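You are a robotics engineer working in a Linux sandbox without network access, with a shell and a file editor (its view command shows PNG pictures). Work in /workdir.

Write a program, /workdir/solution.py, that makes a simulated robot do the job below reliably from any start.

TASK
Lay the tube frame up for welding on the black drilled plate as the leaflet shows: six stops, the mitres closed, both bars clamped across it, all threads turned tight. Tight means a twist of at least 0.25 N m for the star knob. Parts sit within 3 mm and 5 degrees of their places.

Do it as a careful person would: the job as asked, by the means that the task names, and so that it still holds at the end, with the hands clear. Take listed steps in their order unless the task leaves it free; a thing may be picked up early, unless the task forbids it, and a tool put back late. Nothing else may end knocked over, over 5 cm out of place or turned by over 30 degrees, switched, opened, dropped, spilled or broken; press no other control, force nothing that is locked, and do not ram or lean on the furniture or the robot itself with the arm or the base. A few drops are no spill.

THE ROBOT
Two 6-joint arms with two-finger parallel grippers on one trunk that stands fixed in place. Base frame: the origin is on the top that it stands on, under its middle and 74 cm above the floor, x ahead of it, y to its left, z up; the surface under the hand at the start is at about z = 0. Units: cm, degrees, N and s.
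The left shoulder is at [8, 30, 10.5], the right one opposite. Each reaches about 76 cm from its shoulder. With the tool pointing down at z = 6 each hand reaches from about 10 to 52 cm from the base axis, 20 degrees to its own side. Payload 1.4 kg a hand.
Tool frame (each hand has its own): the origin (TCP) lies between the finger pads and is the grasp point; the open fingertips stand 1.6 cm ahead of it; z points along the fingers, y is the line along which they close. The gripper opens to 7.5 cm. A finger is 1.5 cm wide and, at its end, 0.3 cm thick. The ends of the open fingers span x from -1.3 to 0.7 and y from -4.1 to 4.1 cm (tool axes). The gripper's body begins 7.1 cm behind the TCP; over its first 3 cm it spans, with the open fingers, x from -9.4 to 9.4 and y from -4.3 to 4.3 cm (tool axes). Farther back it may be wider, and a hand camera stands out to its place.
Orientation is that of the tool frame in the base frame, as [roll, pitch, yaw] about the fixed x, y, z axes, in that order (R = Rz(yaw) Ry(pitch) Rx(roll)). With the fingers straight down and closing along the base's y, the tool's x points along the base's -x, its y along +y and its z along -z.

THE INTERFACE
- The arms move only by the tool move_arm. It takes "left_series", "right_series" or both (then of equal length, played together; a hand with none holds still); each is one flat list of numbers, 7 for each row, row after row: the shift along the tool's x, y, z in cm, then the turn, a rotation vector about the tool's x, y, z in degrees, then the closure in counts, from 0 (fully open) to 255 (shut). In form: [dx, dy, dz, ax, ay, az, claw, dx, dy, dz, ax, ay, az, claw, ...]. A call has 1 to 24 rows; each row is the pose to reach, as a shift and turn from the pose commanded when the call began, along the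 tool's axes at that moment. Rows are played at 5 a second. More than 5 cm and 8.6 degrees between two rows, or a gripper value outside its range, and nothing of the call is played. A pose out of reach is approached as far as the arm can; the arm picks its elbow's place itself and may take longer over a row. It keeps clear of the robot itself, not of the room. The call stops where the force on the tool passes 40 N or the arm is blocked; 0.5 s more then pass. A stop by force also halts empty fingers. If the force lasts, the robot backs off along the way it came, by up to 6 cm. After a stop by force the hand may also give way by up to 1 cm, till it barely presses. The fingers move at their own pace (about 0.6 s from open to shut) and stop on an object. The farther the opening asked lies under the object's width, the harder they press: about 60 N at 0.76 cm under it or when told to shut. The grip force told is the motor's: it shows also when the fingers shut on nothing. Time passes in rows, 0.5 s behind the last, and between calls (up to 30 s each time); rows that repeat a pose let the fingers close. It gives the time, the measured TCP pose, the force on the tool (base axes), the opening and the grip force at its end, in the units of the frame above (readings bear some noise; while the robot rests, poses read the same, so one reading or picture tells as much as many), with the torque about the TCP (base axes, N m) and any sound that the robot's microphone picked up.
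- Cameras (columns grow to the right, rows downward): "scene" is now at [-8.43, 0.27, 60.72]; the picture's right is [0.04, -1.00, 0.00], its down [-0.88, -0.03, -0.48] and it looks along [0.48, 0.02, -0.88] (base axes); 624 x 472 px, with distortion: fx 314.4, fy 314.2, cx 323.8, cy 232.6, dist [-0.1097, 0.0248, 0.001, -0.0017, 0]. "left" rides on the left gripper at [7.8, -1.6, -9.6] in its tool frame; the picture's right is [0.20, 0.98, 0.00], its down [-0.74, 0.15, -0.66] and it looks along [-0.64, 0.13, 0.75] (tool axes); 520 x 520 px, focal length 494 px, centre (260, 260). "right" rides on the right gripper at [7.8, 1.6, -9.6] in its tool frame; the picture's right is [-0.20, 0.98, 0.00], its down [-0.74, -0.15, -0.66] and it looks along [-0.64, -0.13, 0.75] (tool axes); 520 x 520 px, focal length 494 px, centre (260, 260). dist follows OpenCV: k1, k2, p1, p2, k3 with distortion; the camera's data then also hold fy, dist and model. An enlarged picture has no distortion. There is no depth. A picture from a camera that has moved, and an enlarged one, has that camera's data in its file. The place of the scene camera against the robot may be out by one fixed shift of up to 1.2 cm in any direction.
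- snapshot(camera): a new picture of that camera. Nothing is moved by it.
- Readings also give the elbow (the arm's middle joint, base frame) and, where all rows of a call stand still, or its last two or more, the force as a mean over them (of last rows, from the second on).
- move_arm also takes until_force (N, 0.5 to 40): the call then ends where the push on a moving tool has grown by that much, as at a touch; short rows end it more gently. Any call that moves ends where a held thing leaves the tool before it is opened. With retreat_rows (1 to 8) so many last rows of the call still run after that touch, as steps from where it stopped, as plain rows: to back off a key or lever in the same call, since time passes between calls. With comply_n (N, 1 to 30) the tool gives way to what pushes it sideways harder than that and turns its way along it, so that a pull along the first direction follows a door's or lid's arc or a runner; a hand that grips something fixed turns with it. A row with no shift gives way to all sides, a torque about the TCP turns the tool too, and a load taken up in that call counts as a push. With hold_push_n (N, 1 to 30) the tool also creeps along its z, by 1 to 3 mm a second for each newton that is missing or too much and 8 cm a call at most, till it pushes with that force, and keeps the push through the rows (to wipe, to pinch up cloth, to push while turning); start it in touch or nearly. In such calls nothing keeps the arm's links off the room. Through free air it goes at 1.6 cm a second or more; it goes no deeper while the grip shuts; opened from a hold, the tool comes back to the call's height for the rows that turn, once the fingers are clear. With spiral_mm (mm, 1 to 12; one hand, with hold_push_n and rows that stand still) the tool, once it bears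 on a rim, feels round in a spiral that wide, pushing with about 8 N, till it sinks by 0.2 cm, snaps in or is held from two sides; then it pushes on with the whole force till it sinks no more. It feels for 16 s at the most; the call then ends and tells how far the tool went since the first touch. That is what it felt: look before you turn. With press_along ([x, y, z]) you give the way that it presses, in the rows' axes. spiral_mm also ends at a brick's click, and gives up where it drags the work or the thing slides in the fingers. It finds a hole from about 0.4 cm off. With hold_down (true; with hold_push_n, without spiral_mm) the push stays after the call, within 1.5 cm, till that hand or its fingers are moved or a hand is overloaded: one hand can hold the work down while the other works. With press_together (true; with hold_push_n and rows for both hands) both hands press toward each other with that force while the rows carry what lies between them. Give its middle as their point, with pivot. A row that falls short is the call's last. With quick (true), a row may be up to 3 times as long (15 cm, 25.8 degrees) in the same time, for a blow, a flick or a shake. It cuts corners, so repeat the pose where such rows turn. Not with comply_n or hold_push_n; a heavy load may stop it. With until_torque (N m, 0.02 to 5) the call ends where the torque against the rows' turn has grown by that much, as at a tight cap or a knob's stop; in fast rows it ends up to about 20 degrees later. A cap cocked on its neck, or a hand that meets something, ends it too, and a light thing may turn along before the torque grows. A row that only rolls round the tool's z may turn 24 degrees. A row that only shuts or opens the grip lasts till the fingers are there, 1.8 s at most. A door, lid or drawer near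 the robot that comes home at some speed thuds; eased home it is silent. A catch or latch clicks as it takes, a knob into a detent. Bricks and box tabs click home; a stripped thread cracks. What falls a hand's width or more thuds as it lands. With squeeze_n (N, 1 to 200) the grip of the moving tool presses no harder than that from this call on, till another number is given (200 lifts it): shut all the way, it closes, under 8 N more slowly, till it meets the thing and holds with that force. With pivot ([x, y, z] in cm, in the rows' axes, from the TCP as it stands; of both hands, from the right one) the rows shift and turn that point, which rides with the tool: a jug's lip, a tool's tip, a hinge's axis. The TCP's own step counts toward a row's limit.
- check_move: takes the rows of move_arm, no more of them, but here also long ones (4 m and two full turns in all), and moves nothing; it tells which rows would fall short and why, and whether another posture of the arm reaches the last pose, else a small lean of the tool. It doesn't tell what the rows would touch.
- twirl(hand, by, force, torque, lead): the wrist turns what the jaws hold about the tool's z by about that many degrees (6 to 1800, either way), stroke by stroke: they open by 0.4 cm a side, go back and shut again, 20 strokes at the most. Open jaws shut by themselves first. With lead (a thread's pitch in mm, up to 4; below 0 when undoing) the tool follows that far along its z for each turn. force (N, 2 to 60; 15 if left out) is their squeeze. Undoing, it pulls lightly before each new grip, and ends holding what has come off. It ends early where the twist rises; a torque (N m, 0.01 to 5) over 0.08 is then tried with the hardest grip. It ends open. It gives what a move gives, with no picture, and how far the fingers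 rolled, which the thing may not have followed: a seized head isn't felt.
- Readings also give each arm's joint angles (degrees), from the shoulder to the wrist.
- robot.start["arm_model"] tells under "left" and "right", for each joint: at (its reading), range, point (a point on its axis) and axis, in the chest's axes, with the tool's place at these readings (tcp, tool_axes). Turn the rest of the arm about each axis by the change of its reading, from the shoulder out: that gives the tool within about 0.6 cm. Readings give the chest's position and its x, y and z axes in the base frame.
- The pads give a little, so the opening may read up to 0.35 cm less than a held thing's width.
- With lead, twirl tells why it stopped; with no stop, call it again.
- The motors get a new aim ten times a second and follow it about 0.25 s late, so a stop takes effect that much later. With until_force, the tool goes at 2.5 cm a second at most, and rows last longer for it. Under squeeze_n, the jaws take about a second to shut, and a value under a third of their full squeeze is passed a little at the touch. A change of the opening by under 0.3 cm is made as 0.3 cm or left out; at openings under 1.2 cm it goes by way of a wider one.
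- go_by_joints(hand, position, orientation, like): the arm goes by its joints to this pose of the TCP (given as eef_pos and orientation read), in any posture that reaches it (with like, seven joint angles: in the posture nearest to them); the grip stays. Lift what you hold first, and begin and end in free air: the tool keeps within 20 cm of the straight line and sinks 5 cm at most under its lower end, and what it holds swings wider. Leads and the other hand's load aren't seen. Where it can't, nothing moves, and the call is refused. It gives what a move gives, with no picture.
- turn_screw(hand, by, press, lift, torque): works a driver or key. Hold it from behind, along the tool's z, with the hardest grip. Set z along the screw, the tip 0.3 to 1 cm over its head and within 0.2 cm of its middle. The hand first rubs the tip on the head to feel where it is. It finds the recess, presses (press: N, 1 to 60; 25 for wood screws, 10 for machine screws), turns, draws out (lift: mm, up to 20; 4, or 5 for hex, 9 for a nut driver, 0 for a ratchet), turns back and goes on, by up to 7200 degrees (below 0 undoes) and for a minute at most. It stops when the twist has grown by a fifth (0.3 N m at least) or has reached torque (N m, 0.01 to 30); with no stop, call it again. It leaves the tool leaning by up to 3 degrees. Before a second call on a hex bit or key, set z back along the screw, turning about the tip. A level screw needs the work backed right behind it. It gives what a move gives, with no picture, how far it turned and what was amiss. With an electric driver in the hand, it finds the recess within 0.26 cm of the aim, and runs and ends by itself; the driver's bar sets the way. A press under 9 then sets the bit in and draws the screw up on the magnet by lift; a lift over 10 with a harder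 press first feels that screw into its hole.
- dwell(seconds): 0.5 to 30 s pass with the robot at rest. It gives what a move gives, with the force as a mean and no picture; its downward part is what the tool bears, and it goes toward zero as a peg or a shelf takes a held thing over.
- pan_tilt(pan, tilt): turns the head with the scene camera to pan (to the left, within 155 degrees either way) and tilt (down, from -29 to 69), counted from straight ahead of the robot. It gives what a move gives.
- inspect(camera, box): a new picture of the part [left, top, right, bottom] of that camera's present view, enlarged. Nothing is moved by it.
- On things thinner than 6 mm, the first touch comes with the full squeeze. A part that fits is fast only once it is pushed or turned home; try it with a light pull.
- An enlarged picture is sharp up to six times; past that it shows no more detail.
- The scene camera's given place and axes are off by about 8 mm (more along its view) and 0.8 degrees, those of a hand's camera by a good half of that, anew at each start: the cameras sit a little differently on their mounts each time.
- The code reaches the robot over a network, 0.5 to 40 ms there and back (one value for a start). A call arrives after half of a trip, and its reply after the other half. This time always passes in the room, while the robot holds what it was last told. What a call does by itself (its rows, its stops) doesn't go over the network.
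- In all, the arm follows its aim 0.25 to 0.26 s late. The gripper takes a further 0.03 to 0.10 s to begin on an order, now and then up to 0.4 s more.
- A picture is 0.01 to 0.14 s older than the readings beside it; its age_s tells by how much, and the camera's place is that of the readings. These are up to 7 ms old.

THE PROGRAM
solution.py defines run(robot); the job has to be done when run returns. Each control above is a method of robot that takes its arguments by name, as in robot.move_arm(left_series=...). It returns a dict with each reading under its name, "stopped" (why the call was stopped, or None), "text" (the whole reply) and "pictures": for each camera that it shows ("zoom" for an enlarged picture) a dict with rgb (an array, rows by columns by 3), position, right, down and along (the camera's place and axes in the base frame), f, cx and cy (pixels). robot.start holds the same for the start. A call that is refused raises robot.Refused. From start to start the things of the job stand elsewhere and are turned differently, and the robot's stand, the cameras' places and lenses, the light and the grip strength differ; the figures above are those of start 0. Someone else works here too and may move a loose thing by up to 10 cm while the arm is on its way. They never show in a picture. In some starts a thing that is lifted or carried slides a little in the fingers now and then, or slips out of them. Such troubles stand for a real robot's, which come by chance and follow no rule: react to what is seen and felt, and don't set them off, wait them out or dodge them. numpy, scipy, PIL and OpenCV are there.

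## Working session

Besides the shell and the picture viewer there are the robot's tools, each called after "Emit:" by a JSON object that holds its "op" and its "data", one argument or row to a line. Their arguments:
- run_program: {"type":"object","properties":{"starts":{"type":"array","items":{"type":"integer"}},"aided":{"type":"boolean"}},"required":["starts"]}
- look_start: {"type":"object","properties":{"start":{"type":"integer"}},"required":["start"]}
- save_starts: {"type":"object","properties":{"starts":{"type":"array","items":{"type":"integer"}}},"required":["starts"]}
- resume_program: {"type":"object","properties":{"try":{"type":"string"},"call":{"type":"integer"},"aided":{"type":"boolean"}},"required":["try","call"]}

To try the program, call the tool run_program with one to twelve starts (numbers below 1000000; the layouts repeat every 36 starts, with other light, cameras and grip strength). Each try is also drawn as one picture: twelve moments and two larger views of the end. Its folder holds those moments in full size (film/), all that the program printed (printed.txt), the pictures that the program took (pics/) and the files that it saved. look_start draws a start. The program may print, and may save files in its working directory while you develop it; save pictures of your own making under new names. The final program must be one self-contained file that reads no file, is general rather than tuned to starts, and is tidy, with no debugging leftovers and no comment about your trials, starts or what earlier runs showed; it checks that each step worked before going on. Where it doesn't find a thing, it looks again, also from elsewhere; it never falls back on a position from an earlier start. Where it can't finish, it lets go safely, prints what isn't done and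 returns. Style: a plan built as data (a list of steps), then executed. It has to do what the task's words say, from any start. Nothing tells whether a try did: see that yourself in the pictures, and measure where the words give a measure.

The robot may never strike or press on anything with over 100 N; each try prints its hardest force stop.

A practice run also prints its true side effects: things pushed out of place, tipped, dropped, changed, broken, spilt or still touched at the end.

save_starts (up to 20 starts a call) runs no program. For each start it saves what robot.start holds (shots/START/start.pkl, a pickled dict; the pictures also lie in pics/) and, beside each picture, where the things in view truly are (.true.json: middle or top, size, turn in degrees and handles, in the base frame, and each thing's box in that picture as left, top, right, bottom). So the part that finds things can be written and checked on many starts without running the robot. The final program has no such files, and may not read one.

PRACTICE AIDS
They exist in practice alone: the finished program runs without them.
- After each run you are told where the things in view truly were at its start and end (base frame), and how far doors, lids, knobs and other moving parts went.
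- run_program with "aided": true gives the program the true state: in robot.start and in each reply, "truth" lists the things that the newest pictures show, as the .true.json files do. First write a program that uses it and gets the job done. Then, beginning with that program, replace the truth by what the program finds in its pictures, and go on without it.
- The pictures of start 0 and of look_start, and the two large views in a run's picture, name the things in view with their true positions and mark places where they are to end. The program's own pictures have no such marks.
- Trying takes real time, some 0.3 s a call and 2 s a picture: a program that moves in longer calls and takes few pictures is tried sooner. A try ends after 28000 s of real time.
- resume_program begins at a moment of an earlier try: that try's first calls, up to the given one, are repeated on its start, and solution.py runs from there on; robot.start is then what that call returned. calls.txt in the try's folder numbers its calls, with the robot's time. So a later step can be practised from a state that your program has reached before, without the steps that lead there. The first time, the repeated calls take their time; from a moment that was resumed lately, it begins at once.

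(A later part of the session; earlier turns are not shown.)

```bash
cd /workdir/dev; cat parts/f_arm.py parts/g_room.py
```

```text
# ---------------------------------------------------------------- an arm
# The readings come from the motors. Where the tool truly is follows from them by a model with these errors: the
# foot's pose (6), the joints' zeros (6), the camera's seat (6), the joints' give under load (6) and their play (6).

ERROR_SPREAD = np.array([1.2, 1.2, 1, 0.7, 0.7, 1, 0.01, 0.7, 0.9, 2, 2, 2.5, 0.3, 0.3, 0.6, 0.35, 0.35, 0.35,
                         0.01, 0.03, 0.06, 0.1, 0.15, 0.01, 0.04, 0.02, 0.02, 0.02, 0.03, 0.03])
GIVE = np.array([0, 0.06, 0.18, 0.3, 0.5, 0])
PLAY = np.array([0.13, 0.03, 0.02, 0.02, 0.05, 0.05])
FRICTION = np.array([0.17, 0.65, 0.5, 0.42, 0.35, 0.33])
SOFTNESS = np.array([0.72, 0.72, 0.72, 5.7, 5.7, 5.7])
NO_LOAD = np.zeros(6)
RUN_UP = 1.2
SHORT = "fell short"
PARKED = np.array([146.0, 40.0, 30.0, 60.0, 0.0, 0.0])
CAMERA_AXES = np.array([(0.2025, 0.979, 0), (-0.738, 0.153, -0.657), (-0.6435, 0.133, 0.754)]).T
HAND_BALLS = np.array([(-1, 3.8, -5.3, 2.6), (-1, 0, -5.3, 2.6), (-1, -3.8, -5.3, 2.6), (-5.6, 3.8, -7.8, 2.5),
                       (-5.6, -3.8, -7.8, 2.5), (4.9, -1.9, -10.8, 2.0), (7.4, -1.6, -11.3, 2.2), (0, 0, 0.5, 0.3)])
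LINK_BALLS = [np.array([(2.6, 0, 2.7, 4.9), (1.6, 0, 6.8, 4.8), (2.5, 0, 10, 4.2)]),
              np.array([(2.7, 0, 3.4, 3.0), (1.3, 0, 8.1, 2.5), (1.1, 0, 11.8, 3.0), (0.5, 0, 16, 3.5), (0, 0, 21, 4.0)])]
LINK_SKINS = [skin_of(corners, 2.5) for corners in LINK_SLABS]
LINK_SKINS[1] = LINK_SKINS[1][LINK_SKINS[1][:, 2] > 12]


class Setback(Exception):
    """A step has not worked out this time."""


class Barred(Setback):
    """The hand cannot go on as it was meant to, but nothing has been disturbed."""


def camera_seat(side):
    mirror = np.array([1, SIDES[side], 1])
    axes = CAMERA_AXES * mirror[:, None] * (SIDES[side], 1, 1)
    return pose((7.8, -1.6, -9.6) * mirror, Rotation.from_matrix(axes).as_matrix())


@lru_cache(None)
def hand_skin(opening, spacing):
    slabs = hand_slabs(opening)
    return np.vstack([skin_of(corners, spacing if k < 2 else 2.0) for k, corners in enumerate(slabs)])


def carried(frames, points):
    """The points as each of the frames carries them."""
    return points @ np.swapaxes(frames[..., :3, :3], -1, -2) + frames[..., None, :3, 3]


class Arm:
    """Moves one arm by poses in the plate's frame; held is the part in its fingers, placed in the tool frame."""

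    def __init__(self, robot, side, base):
        self.robot, self.side, self.base = robot, side, base
        self.errors, self.certainty = np.zeros(len(ERROR_SPREAD)), np.diag(ERROR_SPREAD ** -2.0)
        self.sightings = []
        self.way, self.trim, self.push = np.zeros(6), np.zeros(6), np.zeros(3)
        self.held, self.claw, self.aim, self.adrift, self.other = None, 0, None, False, None
        self.note(robot.start)

    def note(self, reply):
        """Takes the joint angles that agree best with a reply's rounded angles and its pose."""
        self.reply, sign = reply, SIDES[self.side]
        self.opening = reply[self.side + "_opening"]
        pan, shoulder, _, elbow, wrist, swing, roll = reply[self.side + "_joint angles"]
        told = np.array([-sign * pan, shoulder, elbow, wrist, sign * (swing - 90), sign * roll])
        rotation = Rotation.from_euler("xyz", reply[self.side + "_orientation"], degrees=True).as_matrix()
        back = inverse(pose(reply[self.side + "_eef_pos"], rotation))
        misses = step_of(back @ forward(self.side, told + np.eye(7, 6, -1) * 0.01)) / np.repeat([0.012, 0.045], 3)
        slope = (misses[1:] - misses[0]).T / 0.01
        self.q = told - np.linalg.solve(slope.T @ slope + np.eye(6) / 0.035 ** 2, slope.T @ misses[0])
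        return reply

    @property
    def load(self):
        """The held part's middle, and its weight together with what the room pushes back."""
        centre, mass = (self.held.middle, self.held.kind.mass) if self.held else (0 * Z, 0.0)
        return np.append(centre, mass * GRAVITY - self.push @ self.base[:3, :3])

    @property
    def posture(self):
        """The readings without the play that the joints have taken up."""
        return self.q - (PLAY + self.errors[24:]) * self.way

    def foot(self, errors):
        return self.base @ nudge_about(pose(arm_foot(self.side)), errors)

    def bend(self, q, way, load, errors):
        """What the joints truly stand beyond their readings."""
        return errors[6:12] + (GIVE + errors[18:24]) * joint_loads(self.side, q, load) - (PLAY + errors[24:]) * way

    def true_links(self, q):
        return [self.foot(self.errors) @ frame
                for frame in links(self.side, q + self.bend(q, self.way, self.load, self.errors))]

    def camera_at(self, q, way, load, errors):
        tool = self.foot(errors) @ forward(self.side, q + self.bend(q, way, load, errors))
        return tool @ camera_seat(self.side) @ nudge(errors[12:18])

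    @property
    def tool(self):
        return self.true_links(self.q)[-1]

    @property
    def camera(self):
        return self.camera_at(self.q, self.way, self.load, self.errors)

    def joints_at(self, tools):
        """The postures at which the tool stands in these poses."""
        true = joints_for(self.side, inverse(self.foot(self.errors)) @ tools)
        return true - self.bend(true - self.errors[6:12], 0, self.load, self.errors)

    def joints_near(self, tools, room=0.5, leans=(2, -2, 4, -4, 7, -7, 10, -10, 14, -14)):
        """The same, but where the reach ends the tool leans about its TCP, by the first angle that leaves that room."""
        postures = self.joints_at(tools)
        axes = np.cross(unit((tools[:, :3, 3] - apply(self.base, arm_foot(self.side))) * (1, 1, 0)), Z)
        for lean in leans:
            short = np.flatnonzero(joint_room(postures) < room)
            if len(short):
                leaned = tools[short]
                leaned[:, :3, :3] = Rotation.from_rotvec(axes[short] * math.radians(lean)).as_matrix() @ leaned[:, :3, :3]
                leaned = self.joints_at(leaned)
                better = joint_room(leaned) >= room
                postures[short[better]] = leaned[better]
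        return postures

    @property
    def parked(self):
        return PARKED * (SIDES[self.side], 1, 1, 1, 1, 1)

    @property
    def is_parked(self):
        return np.abs(self.q - self.parked).max() < 4

    def solids(self, q=None):
        frames = self.true_links(self.q if q is None else q)
        pieces = [(frames[-1], corners) for corners in hand_slabs(self.opening)] + list(zip(frames, LINK_SLABS))
        return [moved(solid(corners), frame) for frame, corners in pieces]

    def look(self, screens):
        view = View(self.robot.snapshot(camera=self.side)["pictures"][self.side])
        view.frame = self.camera
        view.screens = screens + self.solids()[:2]
        return view

    def learn(self, view, anchor):
        """Fits the errors anew, with one more view whose camera has been found from the plate's holes."""
        doubt = inverse(view.certainty)[:6, :6] + np.diag(np.repeat([0.03, 0.07], 3) ** 2)
        self.sightings.append((self.q, self.way, self.load, pose(anchor), view.frame, np.linalg.cholesky(inverse(doubt)).T))
        q, way, load, pivot, frame, weight = (np.array(column) for column in zip(*self.sightings))
        back, ahead = inverse(pivot), inverse(frame) @ pivot

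        def residual(errors):
            return np.einsum("nij,nj->ni", weight, step_of(back @ self.camera_at(q, way, load, errors) @ ahead)).ravel()

        for scale in (30, 5, 1) if len(q) < 12 else (1,):
            self.errors, self.certainty = solve(residual, self.errors, ERROR_SPREAD * scale ** 0.5, scale, 4)
        self.misfits = np.linalg.norm(residual(self.errors).reshape(-1, 6), axis=1)

    # ------------------------------------------------------------ moving

    def rejoin(self):
        """Makes the commanded pose known, which a call that ended by itself leaves open."""
        self.aim = forward(self.side, self.q)
        angles = Rotation.from_matrix(self.aim[:3, :3]).as_euler("xyz", degrees=True)
        try:
            self.note(self.robot.go_by_joints(hand=self.side, position=self.aim[:3, 3].tolist(), orientation=angles.tolist(),
                                              like=list(self.reply[self.side + "_joint angles"])))
            self.adrift = False
        except self.robot.Refused:
            self.adrift = True

    def send(self, steps, **options):
        """Plays rows that are counted from the commanded pose; gives why they were cut short, if they were.

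        An arm that sags far counts as blocked too, but then the reply names nothing that it is on.
        """
        rows = np.column_stack([np.reshape(steps, (-1, 6)), np.full(len(steps), self.claw)])
        before = self.q
        reply = self.note(self.robot.move_arm(**{self.side + "_series": rows.ravel().tolist()}, **options))
        stopped = SHORT if re.search("out of reach|was blocked;", reply["text"]) else reply["stopped"]
        if stopped:
            self.aim = None
            self.other.aim = None if reply["stopped"] else self.other.aim
            self.way = np.where(np.abs(self.q - before) > 0.1, np.sign(self.q - before), self.way)
        elif self.aim is not None:
            self.aim = self.aim @ nudge(rows[-1])
        return stopped

    def play(self, orders, retries=2, **options):
        """Commands these joint angles in turn; says whether it came to their end, which only until_torque may prevent.

        Where a row falls a little short, it goes on with the next.
        """
        if self.aim is None:
            self.rejoin()
        orders = np.vstack([joints_for(self.side, self.aim), np.clip(orders, JOINT_LOW - 1.5, JOINT_HIGH + 1.5)])
        tools = forward(self.side, orders)
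        steps = np.linalg.norm(step_of(inverse(tools[:-1]) @ tools[1:]).reshape(-1, 2, 3), axis=2)
        counts = (steps / (4.4, 7.8) / (3 if options.get("quick") else 1)).max(1).astype(int) + 1
        orders = np.vstack([np.linspace(start, end, count + 1)[1:] for start, end, count in zip(orders, orders[1:], counts)])
        tools, played = forward(self.side, orders[:24]), 24
        stopped = self.send(step_of(inverse(self.aim) @ tools), **options)
        if stopped == SHORT:
            misses = np.linalg.norm((tools - forward(self.side, self.q))[:, :3, 3], axis=1)
            row = re.search(r"(?:can:|stopped in) row (\d+)|$", self.reply["text"])[1]
            played = 24 if misses[-1] < 1.8 else int(row or len(tools))
            if misses[-1] >= 1.8 and (misses[played - 1] > 2.5 or not retries):
                raise Barred(f"the {self.side} hand cannot get to a pose on its way")
        elif stopped and "torque" in stopped and "until_torque" in options:
            return False
        elif stopped:
            raise Setback(f"the {self.side} arm was stopped: {stopped}")
        return len(orders) <= played or self.play(orders[played:], max(retries - bool(stopped), 0), **options)

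    def follow(self, path, **options):
        """Takes the joints along a path of postures, each led by its friction, its play and its sag under the load."""
        path, ways, last = np.array(path), [], self.posture
        for q in path:
            moving = np.abs(q - last) > 0.1
            self.way, last = np.where(moving, np.sign(q - last), self.way), np.where(moving, q, last)
            ways.append(self.way)
        sag = SOFTNESS * torques_of(links(self.side, path), 6, self.load[:3], self.load[3:])
        return self.play(path + self.trim - sag + (FRICTION + PLAY + self.errors[24:]) * ways, **options)

    def swing(self, goal):
        """Goes straight by the joints."""
        if self.adrift:
            self.rejoin()
        self.trim = np.zeros(6)
        fine = forward(self.side, np.linspace(self.q, goal, 41))
        steps = step_of(inverse(fine[:-1]) @ fine[1:]) / np.repeat([3.2, 6.5], 3)
        count = math.ceil(40 * np.linalg.norm(steps.reshape(-1, 3), axis=1).max())
        self.follow(np.linspace(self.posture, goal, max(count, 1) + 1)[1:])

    def line(self, poses, stride):
        """Postures along straight lines from the first of the poses through the others."""
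        tools = []
        for start, goal in zip(poses, poses[1:]):
            distance, angle = gap(start, goal)
            count = max(1, math.ceil(distance / stride), math.ceil(angle / 5))
            tools += [between(start, goal, (k + 1) / count) for k in range(count)]
        path = self.joints_near(np.array(tools))
        if joint_room(path).min() < -1:
            raise Setback(f"a pose is out of the {self.side} arm's reach")
        return path

    def slide(self, goal, stride=1.0):
        self.follow(self.line([self.tool, goal], stride))

    def stroke(self, mark, up=Z, onward=(), stride=0.4):
        """Comes down through the pose mark, and on through others, with every joint under way so that none sticks."""
        start = shifted(mark, RUN_UP * up)
        before, run_up = self.line([self.tool, start], 1.5), self.line([start, mark], 0.3)
        way = np.where(np.abs(run_up[-1] - run_up[-2]) > 0.03, np.sign(run_up[-1] - run_up[-2]), 1)
        aside = -way * np.maximum(0, 0.9 - way * (run_up[-1] - before[-1]))
        self.follow([*before + aside * np.linspace(0, 1, len(before) + 1)[1:, None], before[-1] + aside,
                     *run_up + aside * np.linspace(1, 0, len(run_up) + 1)[1:, None],
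                     *(self.line([mark, *onward], stride) if onward else [])])

    def allows(self, path):
        """Whether the robot's guard against meeting itself lets the arm go to the end of a path."""
        if self.aim is None:
            self.rejoin()
        rows = np.column_stack([step_of(inverse(self.aim) @ forward(self.side, path)), np.full(len(path), self.claw)])
        return "would meet" not in self.robot.check_move(**{self.side + "_series": rows.ravel().tolist()})["text"]

    def take_up(self, goal):
        """Notes by how much the joints have missed a pose in free air, for the next moves at this place."""
        self.trim += np.clip(0.7 * (self.joints_near(goal[None])[0] - self.posture), -0.8, 0.8)

    def relax(self):
        """Tells the joints to be where they are, so that the hand presses on nothing."""
        self.push = np.zeros(3)
        self.play([self.q] * 2)

    def set_fingers(self, opening, rows=4, **options):
        self.claw = round(255 * (1 - opening / FULL_OPENING))
        self.send(np.zeros((rows, 6)), **options)

    # ------------------------------------------------------------ finding a way

    def own_room(self, path):
        """For each posture, how far the hand and its load are from where the arm would meet itself."""
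        frames, balls = links(self.side, path), HAND_BALLS * (1, SIDES[self.side], 1, 1)
        if self.held:
            balls = np.vstack([balls, np.insert(apply(self.held.frame, self.held.kind.skin), 3, 1.0, 1)])
        hand = carried(frames[-1], balls[:, :3])[:, :, None]
< truncated lines 290-307 >
...s)

        def free(path):
            steps = step_of(inverse(tools)[:, None] @ forward(self.side, path))
            away = np.linalg.norm(steps[..., :3], axis=2) + 0.1 * np.linalg.norm(steps[..., 3:], axis=2)
            needed = np.minimum(margin, (room[:, None] - 0.3 + 0.12 * away[..., None]).min(0))
            return (self.clearances(path, solids) > needed).all(1)

        def passable(first, second):
            count = 3 + int(np.abs((second - first) * JOINT_WEIGHTS).sum() / 3)
            path = np.linspace(first, second, count)[1:-1]
            return free(path[::4]).all() and free(path).all()

        if passable(*ends):
            return [goal]
        dice = np.random.default_rng(count)
        nodes = np.vstack([ends + (0, -rise, -rise * fold, 0, 0, 0) for rise in (8, 18, 32) for fold in (-0.7, 0, 0.7)]
                          + [(pan, *posture, 0, roll) for pan in ends[:, 0] for roll in ends[:, 5] for posture in TUCKS]
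                          + [ends[0] + dice.random((count, 6)) * (goal - self.q) + dice.normal(0, 1, (count, 6)) * SCATTER])
        nodes = nodes[joint_room(nodes) > 0]
        nodes = np.vstack([ends, nodes[free(nodes)]])
        lengths = np.linalg.norm((nodes[:, None] - nodes) * JOINT_WEIGHTS, axis=2) + 6
        lengths[0, 1] = lengths[1, 0] = np.inf
        checked = set()
        for _ in range(2 * count):
            total, before = dijkstra(lengths, indices=1, return_predecessors=True)
            if np.isinf(total[0]):
                break
            route = [0]
            while route[-1] != 1:
                route.append(before[route[-1]])
            for a, b in zip(route, route[1:]):
                if (a, b) not in checked and not passable(nodes[a], nodes[b]):
                    lengths[a, b] = lengths[b, a] = np.inf
                    break
                checked.add((a, b))
            else:
                return list(nodes[route[1:]])
        return []


JOINT_WEIGHTS = np.array([1, 1, 0.8, 0.5, 0.5, 0.3])
SCATTER = np.array([15, 22, 22, 22, 15, 25])
TUCKS = [(-20, 105, 60), (-40, 110, 70), (-10, 75, 70), (10, 55, 70), (-30, 70, 80), (-45, 130, 80), (0, 40, 60)]


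# ---------------------------------------------------------------- the bench

TABLE = np.array([[0, 0, 1.0, 0]])
CLUTTER = np.array([[0, 0, 1.0, -5.5]])
WALL = np.array([[-1.0, 0, 0, 42]])
NEXT_TABLES = [solid(slab((-32, 60), (75 * sign, 200 * sign), (-5, 30))) for sign in (-1, 1)]
WIDE_DOUBT = np.array([2.0, 2.0, 1.5, 3.0, 3.0, 3.0])
FINE_DOUBT = np.array([0.3, 0.3, 0.3, 0.5, 0.5, 0.5])
SEARCH_GRID = level_grid(ZONE_LOW, ZONE_HIGH, 0.5, 1 / 1.5).reshape(-1, 3)
SEARCH_GRID[on_plate(SEARCH_GRID), 2] += PLATE_TOP


class Head:
    """The scene camera; fix takes its told poses into the plate's frame."""

    def __init__(self, robot):
        self.robot = robot
        self.wide = View(robot.start["pictures"]["scene"])
        self.fix = inverse(rough_plate(self.wide)[0])

    def enlarged(self, box):
        view = View(self.robot.inspect(camera="scene", box=[int(edge) for edge in box])["pictures"]["zoom"])
        view.frame = self.fix @ view.told
        return view

    def zoom(self, point, reach):
        """An enlarged picture of what lies within reach of a point."""
        self.wide.frame = self.fix @ self.wide.told
        size = np.array([self.wide.width, self.wide.height])
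        half = size / 2 * np.clip(2.2 * reach * self.wide.scale_at(point) / self.wide.height, 1 / 6, 1)
        middle = np.clip(self.wide.project(point), half, size - half)
        return self.enlarged([*middle - half, *middle + half])

    def panorama(self):
        width, height = self.wide.width, self.wide.height
        tiles = [self.enlarged([left, top, left + width // 3, top + height // 3])
                 for top in np.linspace(0.06, 0.66, 3) * height for left in np.linspace(0, width * 2 // 3, 4)]
        view = stitch(self.wide, tiles, 3)
        view.frame = self.fix @ view.told
        return view

    def register(self, view, doubt):
        if fit_holes(view, PLATE_TOP * Z, doubt) < 8:
            return False
        self.fix = view.frame @ inverse(view.told)
        return True


class Bench:
    """What is known of the work place, all in the plate's frame."""

    def __init__(self, robot):
        self.robot = robot
        self.head = Head(robot)
        self.loose, self.placed, self.tight = [], {}, set()
        self.failures, self.phantoms, self.carry, self.disturbed = [], [], None, False
        self.dice = np.random.default_rng(0)
        view = self.head.panorama()
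        if not self.head.register(view, WIDE_DOUBT):
            raise Setback("the drilled plate is not to be seen")
        self.base = base_from(view)
        self.arms = {side: Arm(robot, side, self.base) for side in SIDES}
        self.arms["left"].other, self.arms["right"].other = self.arms["right"], self.arms["left"]
        self.fixtures = plate_solids() + stand_solids(self.base) + [find_leaflet(view)]
        self.take_stock(view)

    def parts(self):
        return self.loose + list(self.placed.values())

    def solids(self, without=()):
        return self.fixtures + solids_of(part for part in self.parts() if part not in without)

    def arm_solids(self, without=None):
        return [planes for arm in self.arms.values() if arm is not without for planes in arm.solids()]

    def parked_solids(self, without=None):
        return [planes for arm in self.arms.values() if arm is not without for planes in arm.solids(arm.parked)]

    def tall_solids(self, arm):
        """The leaflet, the head's stand, what may stand on the next tables, and the other arm when it is parked."""
        return self.fixtures[:-4:-1] + NEXT_TABLES + self.parked_solids(arm)

    def screens(self, without=None):
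        """What hides parts that lie loose; nothing is looked for behind the table's edge."""
        return self.fixtures + self.arm_solids(without) + [moved(solid(slab((-60, -4.5), (-120, 120), (-1, 6))), self.base)]

    def empty_holes(self):
        return HOLES[distance_to(solids_of(self.parts()), HOLES + 0.3 * Z) > 0.7]

    def missing(self):
        """How many parts of each kind are not accounted for."""
        known = self.parts() + ([self.carry.part] if self.carry else [])
        counts = {kind: count - sum(part.kind is kind for part in known) for kind, count in (KIT | {BLOCK: 1}).items()}
        return {kind: count for kind, count in counts.items() if count > 0}

    def enrol(self, parts):
        """Adds the surest of these parts to the loose ones, as far as any are missing and there is room for them.

        A beam whose two ends have been seen also takes the place of one that showed only one.
        """
        worth = {part: part.merit - 0.25 * sum(alike(part, other) for other in self.phantoms) for part in parts}
        for part in sorted(parts, key=worth.get, reverse=True):
            if worth[part] < 0.25 or distance_to(self.screens(), part.middle) < 0 or any(
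                    overlap(part, other) or overlap(other, part) for other in self.parts()):
                continue
            unsure = [other for other in self.loose if other.kind is part.kind and other.ends < 0.8 < min(part.ends, part.support)]
            if unsure and part.kind not in self.missing():
                self.loose.remove(min(unsure, key=lambda other: other.merit))
            if part.kind in self.missing():
                self.loose.append(part)

    def strays(self, view, kinds):
        """Missing parts of these kinds that may have fallen."""
        blinds = self.screens()[len(plate_solids()):]
        return [part for kind in kinds if self.disturbed and kind in KIT and kind in self.missing()
                for part in find_strays(view, kind, self.parts(), blinds)]

    def take_stock(self, view):
        """Brings the list of loose parts up to date with a wide view; once things are disturbed, they may lie anyhow."""
        view.screens = self.screens()
        before = {part: refit(part, view, 0.7) for part in self.loose if part not in self.phantoms}
        hidden = [part for part, again in before.items() if again.seen < 0.5]
        kept = hidden + [again for again in before.values() if again.seen >= 0.5 and again.merit > 0.6]
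        self.loose, self.unseen = [], ~view.shows(SEARCH_GRID)
        for kinds in ((BLOCK, BAR), (LONG_TUBE, SHORT_TUBE, PIN, KNOB)):
            view.screens = self.screens() + solids_of(self.parts())
            found = find_parts(view, [kind for kind in kinds if kind in self.missing()], self.parts())
            self.enrol(found + [part for part in kept if part.kind in kinds])
        for kind in list(KIT) * self.disturbed:
            doubtful = [part for part in self.loose if part.kind is kind and part.merit < 0.8 and part not in hidden]
            self.loose = [part for part in self.loose if part not in doubtful]
            view.screens = self.screens() + solids_of(self.parts())
            self.enrol(surest(doubtful + self.strays(view, [kind]), [], view))
        trace("stock", [(part.kind.name[:6], *apply(inverse(self.base), part.middle).round(1).tolist(), round(part.tilt), round(float(part.merit), 2)) for part in self.loose],
              {kind.name: count for kind, count in self.missing().items()})

    def travel(self, arm, goal, without=()):
        """Takes an arm to a posture, round all that is known and well over what may lie unseen."""
        solids = self.solids(without) + self.arm_solids(arm) + [TABLE, CLUTTER, WALL, *NEXT_TABLES]
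        margin = 2.0 if len(arm.sightings) > 3 else 4.5
        for share, count in ((1, 60), (0.7, 150), (0.4, 400)):
            way = arm.find_way(goal, solids, share * margin, count)
            for posture in way:
                arm.swing(posture)
            if way:
                return
        raise Setback(f"no free way for the {arm.side} arm")

    def use(self, arm):
        """Parks every arm but this one."""
        for other in self.arms.values():
            if other is not arm and not other.is_parked:
                self.travel(other, other.parked)

    def sight_plate(self, arm, doubt=FINE_DOUBT, without=()):
        """A picture from the hand whose camera is found from the holes; it also tells of the arm's errors."""
        view = arm.look(self.solids(without))
        anchor = view.on_level(np.array([view.width * 0.5, view.height * 0.6]), PLATE_TOP)
        anchor[:2] = np.clip(anchor[:2], -PLATE_HALF, PLATE_HALF)
        expected = view.frame
        view.holes = fit_holes(view, anchor, doubt, self.empty_holes(), doubt is WIDE_DOUBT)
        if view.holes >= (4 if doubt is WIDE_DOUBT else 2):
            arm.learn(view, anchor)
        else:
            view.frame = expected
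        return view

    def vantages(self, arm, aims, distance):
        """Free postures from which the hand's camera looks at one or another of these points."""
        shares = self.dice.uniform(-1, 1, (6000, 4))
        aims = self.dice.choice(aims, len(shares))
        tools = hinge(2, heading(aims - apply(self.base, arm_foot(arm.side))) + 105 * shares[:, 0]) \
            @ hinge(1, -12 - 30 * shares[:, 1]) @ hinge(0, 25 * shares[:, 2]) @ pose(rotation=FINGERS_DOWN)
        sight = tools[:, :3, :3] @ (-0.5, 0, 0.87)
        tools[:, :3, 3] = aims - sight * (distance + 7 * shares[:, 3:]) - tools[:, :3, :3] @ (7.8, 0, -9.6)
        postures = arm.joints_at(tools)
        postures = postures[(joint_room(postures) > 3) & (sight[:, 2] < -0.45)][:400]
        return postures[arm.clearances(postures, self.solids() + [CLUTTER, WALL, *NEXT_TABLES]).min(1) > 4.5]

    def shown_from(self, arm, posture, points):
        """Which of the points the hand's camera would have well in view."""
        camera = arm.camera_at(posture, 0, NO_LOAD, arm.errors)
        right, down, along = apply(inverse(camera), points).T
        shown = (np.abs(right) < 0.43 * along) & (np.abs(down + 0.1 * along) < 0.33 * along) & (along < 55)
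        column = moved(solid(LINK_SLABS[0]), arm.true_links(posture)[0])
        shown[shown] = ~screened(self.fixtures + [column], points[shown], camera[:3, 3], 0)
        return shown

    def search(self, kinds):
        """Looks for missing parts from the hands, first where the head cannot see."""
        free = distance_to(self.screens(), SEARCH_GRID + Z) > 0.7
        points, unseen = SEARCH_GRID[free], self.unseen[free]
        beside = on_plate(points, 4) & ~on_plate(points)
        weights = 1.0 + 10 * unseen + 60 * beside * (unseen + 0.1)
        options = [(arm, posture, self.shown_from(arm, posture, points)) for arm in self.arms.values()
                   for aims, distance in ((points, 34), (points[beside], 28)) for posture in self.vantages(arm, aims, distance)[:120]]
        glimpsed = []
        for _ in range(16):
            wanted = [kind for kind in self.missing() if kind in kinds]
            arm, posture, shown = max(options, key=lambda option: weights[option[2]].sum() * (1 if option[0].is_parked else 1.5))
            if not wanted or weights[shown].sum() < 30:
                break
            weights[shown] *= 0.05
            self.use(arm)
            self.travel(arm, posture)
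            view = arm.look(self.screens(arm) + self.solids() + arm.solids()[5:7])
            found = surest(find_parts(view, wanted, self.parts()) + self.strays(view, wanted), [], view)
            found = [part for part in found if part.seen > 0.25 and part.merit > 0.55]
            self.enrol([part for part in found if part.merit > 0.72 or any(alike(part, other) for other in glimpsed)])
            glimpsed += found
            trace("search", arm.side, view.on_level(view.centre, 0), [(p.kind.name, p.middle.round(1).tolist(), round(float(p.merit), 2)) for p in found], {kind.name: count for kind, count in self.missing().items()})
        self.enrol(glimpsed)

    def calibrate(self, arm):
        """Looks at the plate from the postures that tell most about the arm's errors."""
        self.use(arm)
        postures = self.vantages(arm, level_grid((-7, -12), (7, 12), PLATE_TOP, 1).reshape(-1, 3), 27)
        cameras = arm.camera_at(postures, 0, NO_LOAD, arm.errors)
        slopes = np.stack([step_of(inverse(cameras) @ arm.camera_at(postures, 0, NO_LOAD, arm.errors + 1e-3 * axis))
                           for axis in np.eye(len(arm.errors))], 2) / 1e-3 / np.repeat([0.04, 0.1], 3)[:, None]
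        gains, unused = np.swapaxes(slopes, 1, 2) @ slopes, np.ones(len(postures), bool)
        for _ in range(min(16, len(postures))):
            choice = np.where(unused, np.linalg.slogdet(arm.certainty + gains)[1], -np.inf).argmax()
            unused[choice] = False
            self.travel(arm, postures[choice])
            self.sight_plate(arm, WIDE_DOUBT)
            if len(arm.sightings) >= 9 and np.sort(arm.misfits)[7] < 8:
                return
        raise Setback(f"the {arm.side} hand's camera does not find the plate")
```

```bash
cd /workdir/runs/050_start230; cat printed.txt | head -40; grep -n "STEP 12" trace.txt | head -1; awk '/STEP 12/{f=1} f' trace.txt | cut -c1-420 | head -70
```

```text
While trying to lay the short tubes: the short tube does not go down between its stop and the mitres
While trying to lay the short tubes: the short tube does not go down between its stop and the mitres
While trying to start the star knobs: the left hand cannot get to a pose on its way
While trying to start the star knobs: the left hand cannot get to a pose on its way
While trying to start the star knobs: the left hand cannot get to a pose on its way
While trying to start the star knobs: the left hand cannot get to a pose on its way
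While trying to start the star knobs: the left hand cannot get to a pose on its way
While trying to start the star knobs: the left hand cannot get to a pose on its way
While trying to start the star knobs: the left hand cannot get to a pose on its way
While trying to start the star knobs: the left hand cannot get to a pose on its way
While trying to start the star knobs: the left hand cannot get to a pose on its way
While trying to start the star knobs: the left hand cannot get to a pose on its way
While letting go: the left hand cannot get to a pose on its way
Not done: start the star knobs.
Not done: tighten the star knobs.
Not done: check the work.
2461s cpu 189 [('insp', 124, 259, 0), ('go_b', 36, 69, 0), ('move', 516, 1504, 4577), ('snap', 143, 222, 0), ('chec', 28, 7, 84)]
441:[652] STEP 12 start the star knobs 1020.50 1089.20
[652] STEP 12 start the star knobs 1020.50 1089.20
[652] carry star knob right 0 8.32 [ 10.84 -23.2   -0.1 ] [ 0.  -5.   8.4] [  5.  33.  85.  62.  -1. -82.] [49. 23. 80. 76. -1. 99.] 6.70
[655] refind star k m0.89 s0.89 c0.99 v1.00 #202 [-0.07 -0.05 -0.19]
[656] TEXT check_move ['every row is in reach']
[659] refind star k m0.95 s0.95 c0.97 v1.00 #203 [0.02 0.03 0.17]
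[659] miss [-0.   -0.16 -0.3 ]
[660] grip 3.82 59.10
[664] holes 4 [ 0.07  0.01  0.02 -0.12 -0.12 -0.01]
[664] load star k m0.89 s0.93 c0.86 v0.83 #204 [-0.15 -0.   -0.02  0.27  1.61 -1.99]
[666] holes 5 [ 0.02 -0.06  0.   -0.15 -0.03  0.02]
[666] load star k m0.88 s0.91 c0.89 v0.83 #205 [ 0.01 -0.   -0.01  0.07 -0.13 -0.45]
[666] aim [ 0.17 -0.04  0.02] [ 0.15 -0.1   0.21 -0.1  -0.12 -0.07]
[667] enter [-0.02  0.01  0.2 ] [0.5, 0.6, 1.9]
[670] pull 25 0.08 [-0.15  0.09  0.63] [-6.0, -5.2, -8.0]
[675] measure star k m0.93 s0.93 c0.98 v1.00 #206 [ 0.08 -0.05  0.69  0.02  0.36  0.  ]
[675] carry star knob left 1 12.75 [-26.3  -18.01  -0.11] [0.  5.  8.4] [-82.  46.  60.  73.  -0.  96.] [-34.  19.  85.  77.  -0. 108.] 6.70
[684] refind star k m0.93 s0.93 c1.00 v1.00 #207 [ 0.12  0.03 -0.14]
[685] TEXT check_move ["left hand would fall short: row 2, 3 (row 2: the arm would meet the robot's body; short by 1.8 cm and 0.0 degrees; no clear posture reaches the last pose from here)"]
[685] carry star knob left 1 15.40 [-26.18 -17.98  -0.25] [0.  5.  8.4] [ -92.   45.   63.   72.   -0. -103.] [-34.  19.  85.  77.  -0. 108.] 6.70
[690] refind star k m0.98 s0.98 c0.98 v1.00 #208 [-0.36 -0.02 -0.06]
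[691] TEXT check_move ["left hand would fall short: row 2, 3 (row 2: the arm would meet the robot's body; short by 1.9 cm and 0.0 degrees; no clear posture reaches the last pose from here)"]
[691] carry star knob left 1 17.05 [-26.53 -18.    -0.31] [0.  5.  8.4] [-83.  43.  66.  70.  -0. 112.] [-34.  19.  85.  77.  -0. 108.] 6.70
[696] refind star k m0.96 s0.96 c1.00 v1.00 #209 [0.35 0.07 0.03]
[697] TEXT check_move ["left hand would fall short: row 2, 3 (row 2: the arm would meet the robot's body; short by 1.8 cm and 0.0 degrees; no clear posture reaches the last pose from here)"]
[697] carry star knob left 1 16.27 [-26.18 -17.93  -0.29] [0.  5.  8.4] [-82.  54.  47.  79.  -0.  66.] [-34.  19.  85.  77.  -0. 108.] 6.70
[701] refind star k m0.96 s0.96 c0.99 v1.00 #210 [-0.02 -0.15  0.01]
[702] TEXT check_move ["left hand would fall short: row 2, 3 (row 2: the arm would meet the robot's body; short by 1.8 cm and 2.0 degrees; no clear posture reaches the last pose from here)"]
[702] carry star knob left 1 19.67 [-26.21 -18.08  -0.27] [0.  5.  8.4] [-92.  48.  56.  75.  -0. -88.] [-34.  19.  85.  77.  -0. 108.] 6.70
[706] refind star k m0.91 s0.91 c0.99 v1.00 #211 [-0.27  0.02 -0.02]
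[707] TEXT check_move ["left hand would fall short: row 2, 3 (row 2: the arm would meet the robot's body; short by 1.8 cm and 0.0 degrees; no clear posture reaches the last pose from here)"]
[707] carry star knob left 1 22.85 [-26.48 -18.07  -0.29] [0.  5.  8.4] [-82.  50.  54.  76.  -0.  81.] [-34.  19.  85.  77.  -0. 108.] 6.70
[712] refind star k m0.94 s0.94 c1.00 v1.00 #212 [ 0.25  0.04 -0.04]
[713] TEXT check_move ["left hand would fall short: row 2, 3 (row 2: the arm would meet the robot's body; short by 2.0 cm and 0.0 degrees; no clear posture reaches the last pose from here)"]
[713] carry star knob left 1 23.11 [-26.22 -18.02  -0.33] [0.  5.  8.4] [-92.  56.  42.  81.  -0. -59.] [-34.  19.  85.  77.  -0. 108.] 6.70
[718] refind star k m0.93 s0.93 c0.98 v1.00 #213 [-0.1 -0.1 -0. ]
[719] TEXT check_move ["left hand would fall short: row 2, 3 (row 2: the arm would meet the robot's body; short by 1.6 cm and 3.0 degrees; no clear posture reaches the last pose from here)"]
[719] carry star knob left 1 28.21 [-26.32 -18.13  -0.33] [0.  5.  8.4] [-92.  52.  49.  78.  -0. -73.] [-34.  19.  85.  77.  -0. 108.] 6.70
[722] refind star k m0.92 s0.92 c0.99 v1.00 #214 [-0.23  0.06  0.03]
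[723] TEXT check_move ["left hand would fall short: row 2, 3 (row 2: the arm would meet the robot's body; short by 1.7 cm and 2.0 degrees; no clear posture reaches the last pose from here)"]
[723] carry star knob left 1 29.34 [-26.56 -18.07  -0.3 ] [0.  5.  8.4] [-83.  43.  66.  70.  -0. 112.] [-34.  19.  85.  77.  -0. 108.] 6.70
[729] refind star k m0.94 s0.94 c1.00 v1.00 #215 [0.22 0.14 0.01]
[730] TEXT check_move ["left hand would fall short: row 2, 3 (row 2: the arm would meet the robot's body; short by 2.0 cm and 0.0 degrees; no clear posture reaches the last pose from here)"]
[730] carry star knob left 1 25.00 [-26.34 -17.93  -0.29] [0.  5.  8.4] [-83.  58.  39.  82.  -0.  52.] [-34.  19.  85.  77.  -0. 108.] 6.70
[734] refind star k m0.96 s0.96 c1.00 v1.00 #216 [ 0.12 -0.2  -0.01]
[735] TEXT check_move ["left hand would fall short: row 2, 3 (row 2: the arm would meet the robot's body; short by 1.7 cm and 2.0 degrees; no clear posture reaches the last pose from here)"]
[735] carry star knob left None 20.86 [-26.22 -18.13  -0.29] [-0.53 45.61 -0.  ] [-84.  23. 103.  14. -14. -16.] [ 18.   7. 123.  36.  38.  67.] 6.70
[739] refind star k m0.94 s1.00 c1.00 v0.74 #217 [-0.24 -0.13  0.12]
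[740] TEXT check_move ['every row is in reach']
[743] refind star k m0.64 s0.92 c0.50 v1.00 #218 [0.03 0.22 0.17]
[743] miss [ 0.15  0.05 -0.25]
[744] grip 3.84 58.50
[745] TEXT move_arm ["left hand out of reach, approached as far as the arm can: row 1 (row 1: the arm would meet the robot's body; short by 1.9 cm and 1.0 degrees)"]
[746] TEXT move_arm ["left hand out of reach, approached as far as the arm can: row 1 (row 1: the arm would meet the robot's body; short by 3.1 cm and 1.0 degrees)"]
[746] SETBACK the left hand cannot get to a pose on its way
[748] TEXT move_arm ["left hand out of reach, approached as far as the arm can: row 1 (row 1: the arm would meet the robot's body; short by 1.9 cm and 1.0 degrees)"]
[749] TEXT move_arm ["left hand out of reach, approached as far as the arm can: row 1 (row 1: the arm would meet the robot's body; short by 2.7 cm and 1.0 degrees)"]
[750] STEP 12 start the star knobs 1259.30 1260.20
[750] carry star knob left None 16.50 [-26.43 -18.04  -0.  ] [-0.53 45.61 -0.  ] [-84.  23. 104.  14. -14. -16.] [ 18.   7. 123.  36.  38.  67.] 6.70
[752] TEXT move_arm ["left hand out of reach, approached as far as the arm can: row 1 (row 1: the arm would meet the robot's body; short by 3.5 cm and 7.0 degrees)"]
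[752] SETBACK the left hand cannot get to a pose on its way
[755] TEXT move_arm ["left hand out of reach, approached as far as the arm can: row 1 (row 1: the arm would meet the robot's body; short by 1.8 cm and 1.0 degrees)"]
[757] TEXT move_arm ["left hand out of reach, approached as far as the arm can: row 1 (row 1: the arm would meet the robot's body; short by 2.8 cm and 1.0 degrees)"]
[758] STEP 12 start the star knobs 1266.80 1267.80
[758] carry star knob left None 16.50 [-26.43 -18.04  -0.  ] [-0.53 45.61 -0.  ] [-84.  23. 104.  14. -14. -16.] [ 43.   7. 122.  38. -37. -68.] 6.70
[760] TEXT move_arm ["left hand out of reach, approached as far as the arm can: row 1 (row 1: the arm would meet the robot's body; short by 3.5 cm and 4.0 degrees)"]
[760] SETBACK the left hand cannot get to a pose on its way
[763] TEXT move_arm ["left hand out of reach, approached as far as the arm can: row 1 (row 1: the arm would meet the robot's body; short by 1.8 cm and 1.0 degrees)"]
[765] TEXT move_arm ["left hand out of reach, approached as far as the arm can: row 1 (row 1: the arm would meet the robot's body; short by 2.8 cm and 1.0 degrees)"]
[766] STEP 12 start the star knobs 1274.20 1275.20
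[766] carry star knob left None 16.57 [-26.43 -18.04  -0.  ] [ 2.47 45.62 -0.  ] [-84.  23. 104.  14. -14. -16.] [ 24.  -0. 133.   9.  14.  16.] 6.70
```

```bash
cd /workdir/runs/050_start233; cat printed.txt | head -40; grep -n "stock\|search\|STEP\|SETBACK" trace.txt | cut -c1-520 | head -60
```

```text
While trying to set the six stops: the left arm was stopped: stopped in row 4 (left hand): the held thing left the tool; the commanded pose is now the measured one
While trying to lay the short tubes: the left arm was stopped: stopped in row 6 (left hand): the held thing left the tool; the commanded pose is now the measured one
While trying to start the star knobs: no star knob is found that can be brought to its place
While trying to start the star knobs: no star knob is found that can be brought to its place
While trying to start the star knobs: no star knob is found that can be brought to its place
While trying to start the star knobs: a star knob is not where it was
While trying to start the star knobs: no star knob is found that can be brought to its place
While trying to start the star knobs: no star knob is found that can be brought to its place
While trying to start the star knobs: no star knob is found that can be brought to its place
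While trying to start the star knobs: a star knob is not where it was
While trying to start the star knobs: no star knob is found that can be brought to its place
While trying to start the star knobs: a star knob is not where it was
Not done: start the star knobs.
Not done: tighten the star knobs.
Not done: check the work.
3156s cpu 492 [('insp', 379, 585, 0), ('go_b', 6, 18, 0), ('move', 464, 1708, 4373), ('snap', 129, 202, 0), ('chec', 25, 10, 75)]
2:[12] stock [('clamp ', 12.2, -60.9, 0.7, 0, 0.8), ('clamp ', 5.7, -44.5, 0.7, 0, 0.75), ('long t', 29.8, 4.1, 1.2, 0, 0.91), ('long t', 36.8, 12.2, 1.2, 0, 0.88), ('stop p', 18.3, -21.4, 2.7, 0, 0.88), ('short ', 34.7, 19.1, 1.2, 0, 0.82), ('stop p', 15.2, -8.6, 2.7, 0, 0.79), ('stop p', 48.4, -34.4, 2.7, 0, 0.74), ('short ', 41.5, 30.8, 1.2, 0, 0.68), ('stop p', 43.2, -37.4, 1.2, 90, 0.62)] {'stop pin': 2, 'star knob': 2, 'blue block': 1}
4:[12] STEP 0 look over the bench 0.00 0.00
6:[32] stock [('clamp ', 5.7, -44.5, 0.7, 0, 0.75), ('blue b', 30.3, -45.2, 1.4, 0, 0.75), ('clamp ', 12.2, -60.8, 0.7, 0, 0.6), ('star k', 44.8, -57.7, 1.5, 0, 0.96), ('long t', 36.9, 12.2, 1.2, 0, 0.91), ('long t', 29.8, 4.1, 1.2, 0, 0.89), ('stop p', 44.6, -45.0, 2.7, 0, 0.88), ('short ', 34.7, 19.1, 1.2, 0, 0.84), ('stop p', 31.8, -38.5, 2.7, 0, 0.82), ('stop p', 18.3, -21.4, 2.7, 0, 0.79), ('stop p', 15.2, -8.7, 2.7, 0, 0.79), ('short ', 41.5, 30.8, 1.2, 0, 0.77), ('stop p', 48.4, -34.4, 2.7, 0, 0.73), ('star 
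8:[32] STEP 1 learn the left arm's errors 36.90 47.80
9:[56] STEP 2 learn the right arm's errors 122.60 47.80
10:[85] STEP 3 find what the head does not see 138.40 194.90
11:[85] STEP 4 set the six stops 138.40 194.90
103:[231] SETBACK the left arm was stopped: stopped in row 4 (left hand): the held thing left the tool; the commanded pose is now the measured one
111:[258] stock [('blue b', 30.1, -45.1, 1.6, 1, 0.9), ('clamp ', 5.7, -44.5, 0.7, 0, 0.75), ('long t', 36.9, 12.2, 1.2, 1, 0.92), ('long t', 29.8, 4.1, 1.2, 0, 0.9), ('star k', 44.9, -57.8, 1.4, 0, 0.89), ('short ', 34.7, 19.1, 1.3, 0, 0.82), ('stop p', 17.1, 10.3, 1.2, 90, 0.8), ('short ', 41.1, 30.6, 1.6, 2, 0.79), ('clamp ', 12.2, -60.8, 0.7, 0, 0.59), ('star k', 4.0, -26.1, 1.5, 0, 0.62)] {}
113:[258] STEP 4 set the six stops 521.60 504.20
144:[301] STEP 5 lay the long tubes 521.60 633.20
218:[391] STEP 6 true up the long tubes 521.60 722.50
219:[391] STEP 7 lay the short tubes 521.60 722.50
229:[406] SETBACK the left arm was stopped: stopped in row 6 (left hand): the held thing left the tool; the commanded pose is now the measured one
239:[437] stock [('blue b', 30.0, -45.0, 1.7, 1, 0.94), ('clamp ', 5.7, -44.5, 0.7, 0, 0.75), ('star k', 44.8, -57.7, 1.5, 0, 0.98), ('short ', 34.5, 20.3, 1.2, 0, 0.89), ('short ', 41.1, 30.6, 1.6, 2, 0.86), ('clamp ', 12.2, -60.8, 0.7, 0, 0.61), ('star k', 38.5, -20.2, 7.1, 128, 0.72)] {}
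241:[437] STEP 6 true up the long tubes 781.00 767.10
242:[437] STEP 7 lay the short tubes 781.00 767.10
329:[563] STEP 8 close the mitres 989.70 1048.00
356:[604] STEP 9 check the frame 989.70 1109.30
367:[616] STEP 10 lay the bars across 989.70 1109.30
416:[683] STEP 11 square the bars 989.70 1195.30
417:[683] STEP 12 start the star knobs 989.70 1195.30
432:[706] SETBACK no star knob is found that can be brought to its place
446:[737] stock [('blue b', 30.0, -45.0, 1.8, 1, 0.92), ('star k', 38.5, -16.9, 7.1, 128, 0.76)] {}
448:[737] STEP 11 square the bars 1244.30 1256.10
449:[737] STEP 12 start the star knobs 1244.30 1256.10
450:[737] SETBACK no star knob is found that can be brought to its place
464:[766] stock [('blue b', 30.0, -45.0, 1.8, 1, 0.92), ('star k', 38.5, -9.8, 7.2, 130, 0.73)] {}
466:[766] STEP 11 square the bars 1284.70 1285.60
467:[766] STEP 12 start the star knobs 1284.70 1285.60
468:[766] SETBACK no star knob is found that can be brought to its place
482:[796] stock [('blue b', 30.0, -45.0, 1.8, 1, 0.91), ('star k', 22.9, -25.5, 6.7, 27, 0.68)] {}
484:[796] STEP 11 square the bars 1316.00 1317.80
485:[796] STEP 12 start the star knobs 1316.00 1317.80
489:[801] SETBACK a star knob is not where it was
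503:[833] stock [('blue b', 30.0, -45.0, 1.8, 1, 0.93), ('star k', 30.6, -21.6, 6.0, 0, 0.65)] {}
505:[833] STEP 11 square the bars 1354.50 1368.70
506:[833] STEP 12 start the star knobs 1354.50 1368.70
507:[833] SETBACK no star knob is found that can be brought to its place
521:[863] stock [('blue b', 30.0, -45.0, 1.9, 1, 0.91), ('star k', 38.5, -11.0, 7.2, 130, 0.69)] {}
523:[863] STEP 11 square the bars 1396.20 1397.90
524:[863] STEP 12 start the star knobs 1396.20 1397.90
525:[863] SETBACK no star knob is found that can be brought to its place
539:[893] stock [('blue b', 30.0, -45.0, 1.9, 1, 0.92), ('star k', 38.6, -16.9, 7.1, 130, 0.72)] {}
541:[893] STEP 11 square the bars 1426.60 1428.30
542:[893] STEP 12 start the star knobs 1426.60 1428.30
543:[893] SETBACK no star knob is found that can be brought to its place
557:[922] stock [('blue b', 30.0, -45.0, 1.9, 1, 0.91), ('star k', 25.2, -37.9, 3.7, 62, 0.67)] {}
559:[922] STEP 11 square the bars 1456.70 1457.90
560:[922] STEP 12 start the star knobs 1456.70 1457.90
567:[930] SETBACK a star knob is not where it was
581:[962] stock [('blue b', 30.0, -45.0, 1.9, 1, 0.92), ('star k', 38.5, -20.4, 7.2, 128, 0.74)] {}
583:[962] STEP 11 square the bars 1507.30 1517.70
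584:[962] STEP 12 start the star knobs 1507.30 1517.70
585:[962] SETBACK no star knob is found that can be brought to its place
599:[991] stock [('blue b', 30.0, -45.0, 1.9, 1, 0.92), ('star k', 23.6, -6.2, 6.0, 0, 0.67)] {}
601:[991] STEP 11 square the bars 1540.10 1541.10
602:[991] STEP 12 start the star knobs 1540.10 1541.10
606:[996] SETBACK a star knob is not where it was
```

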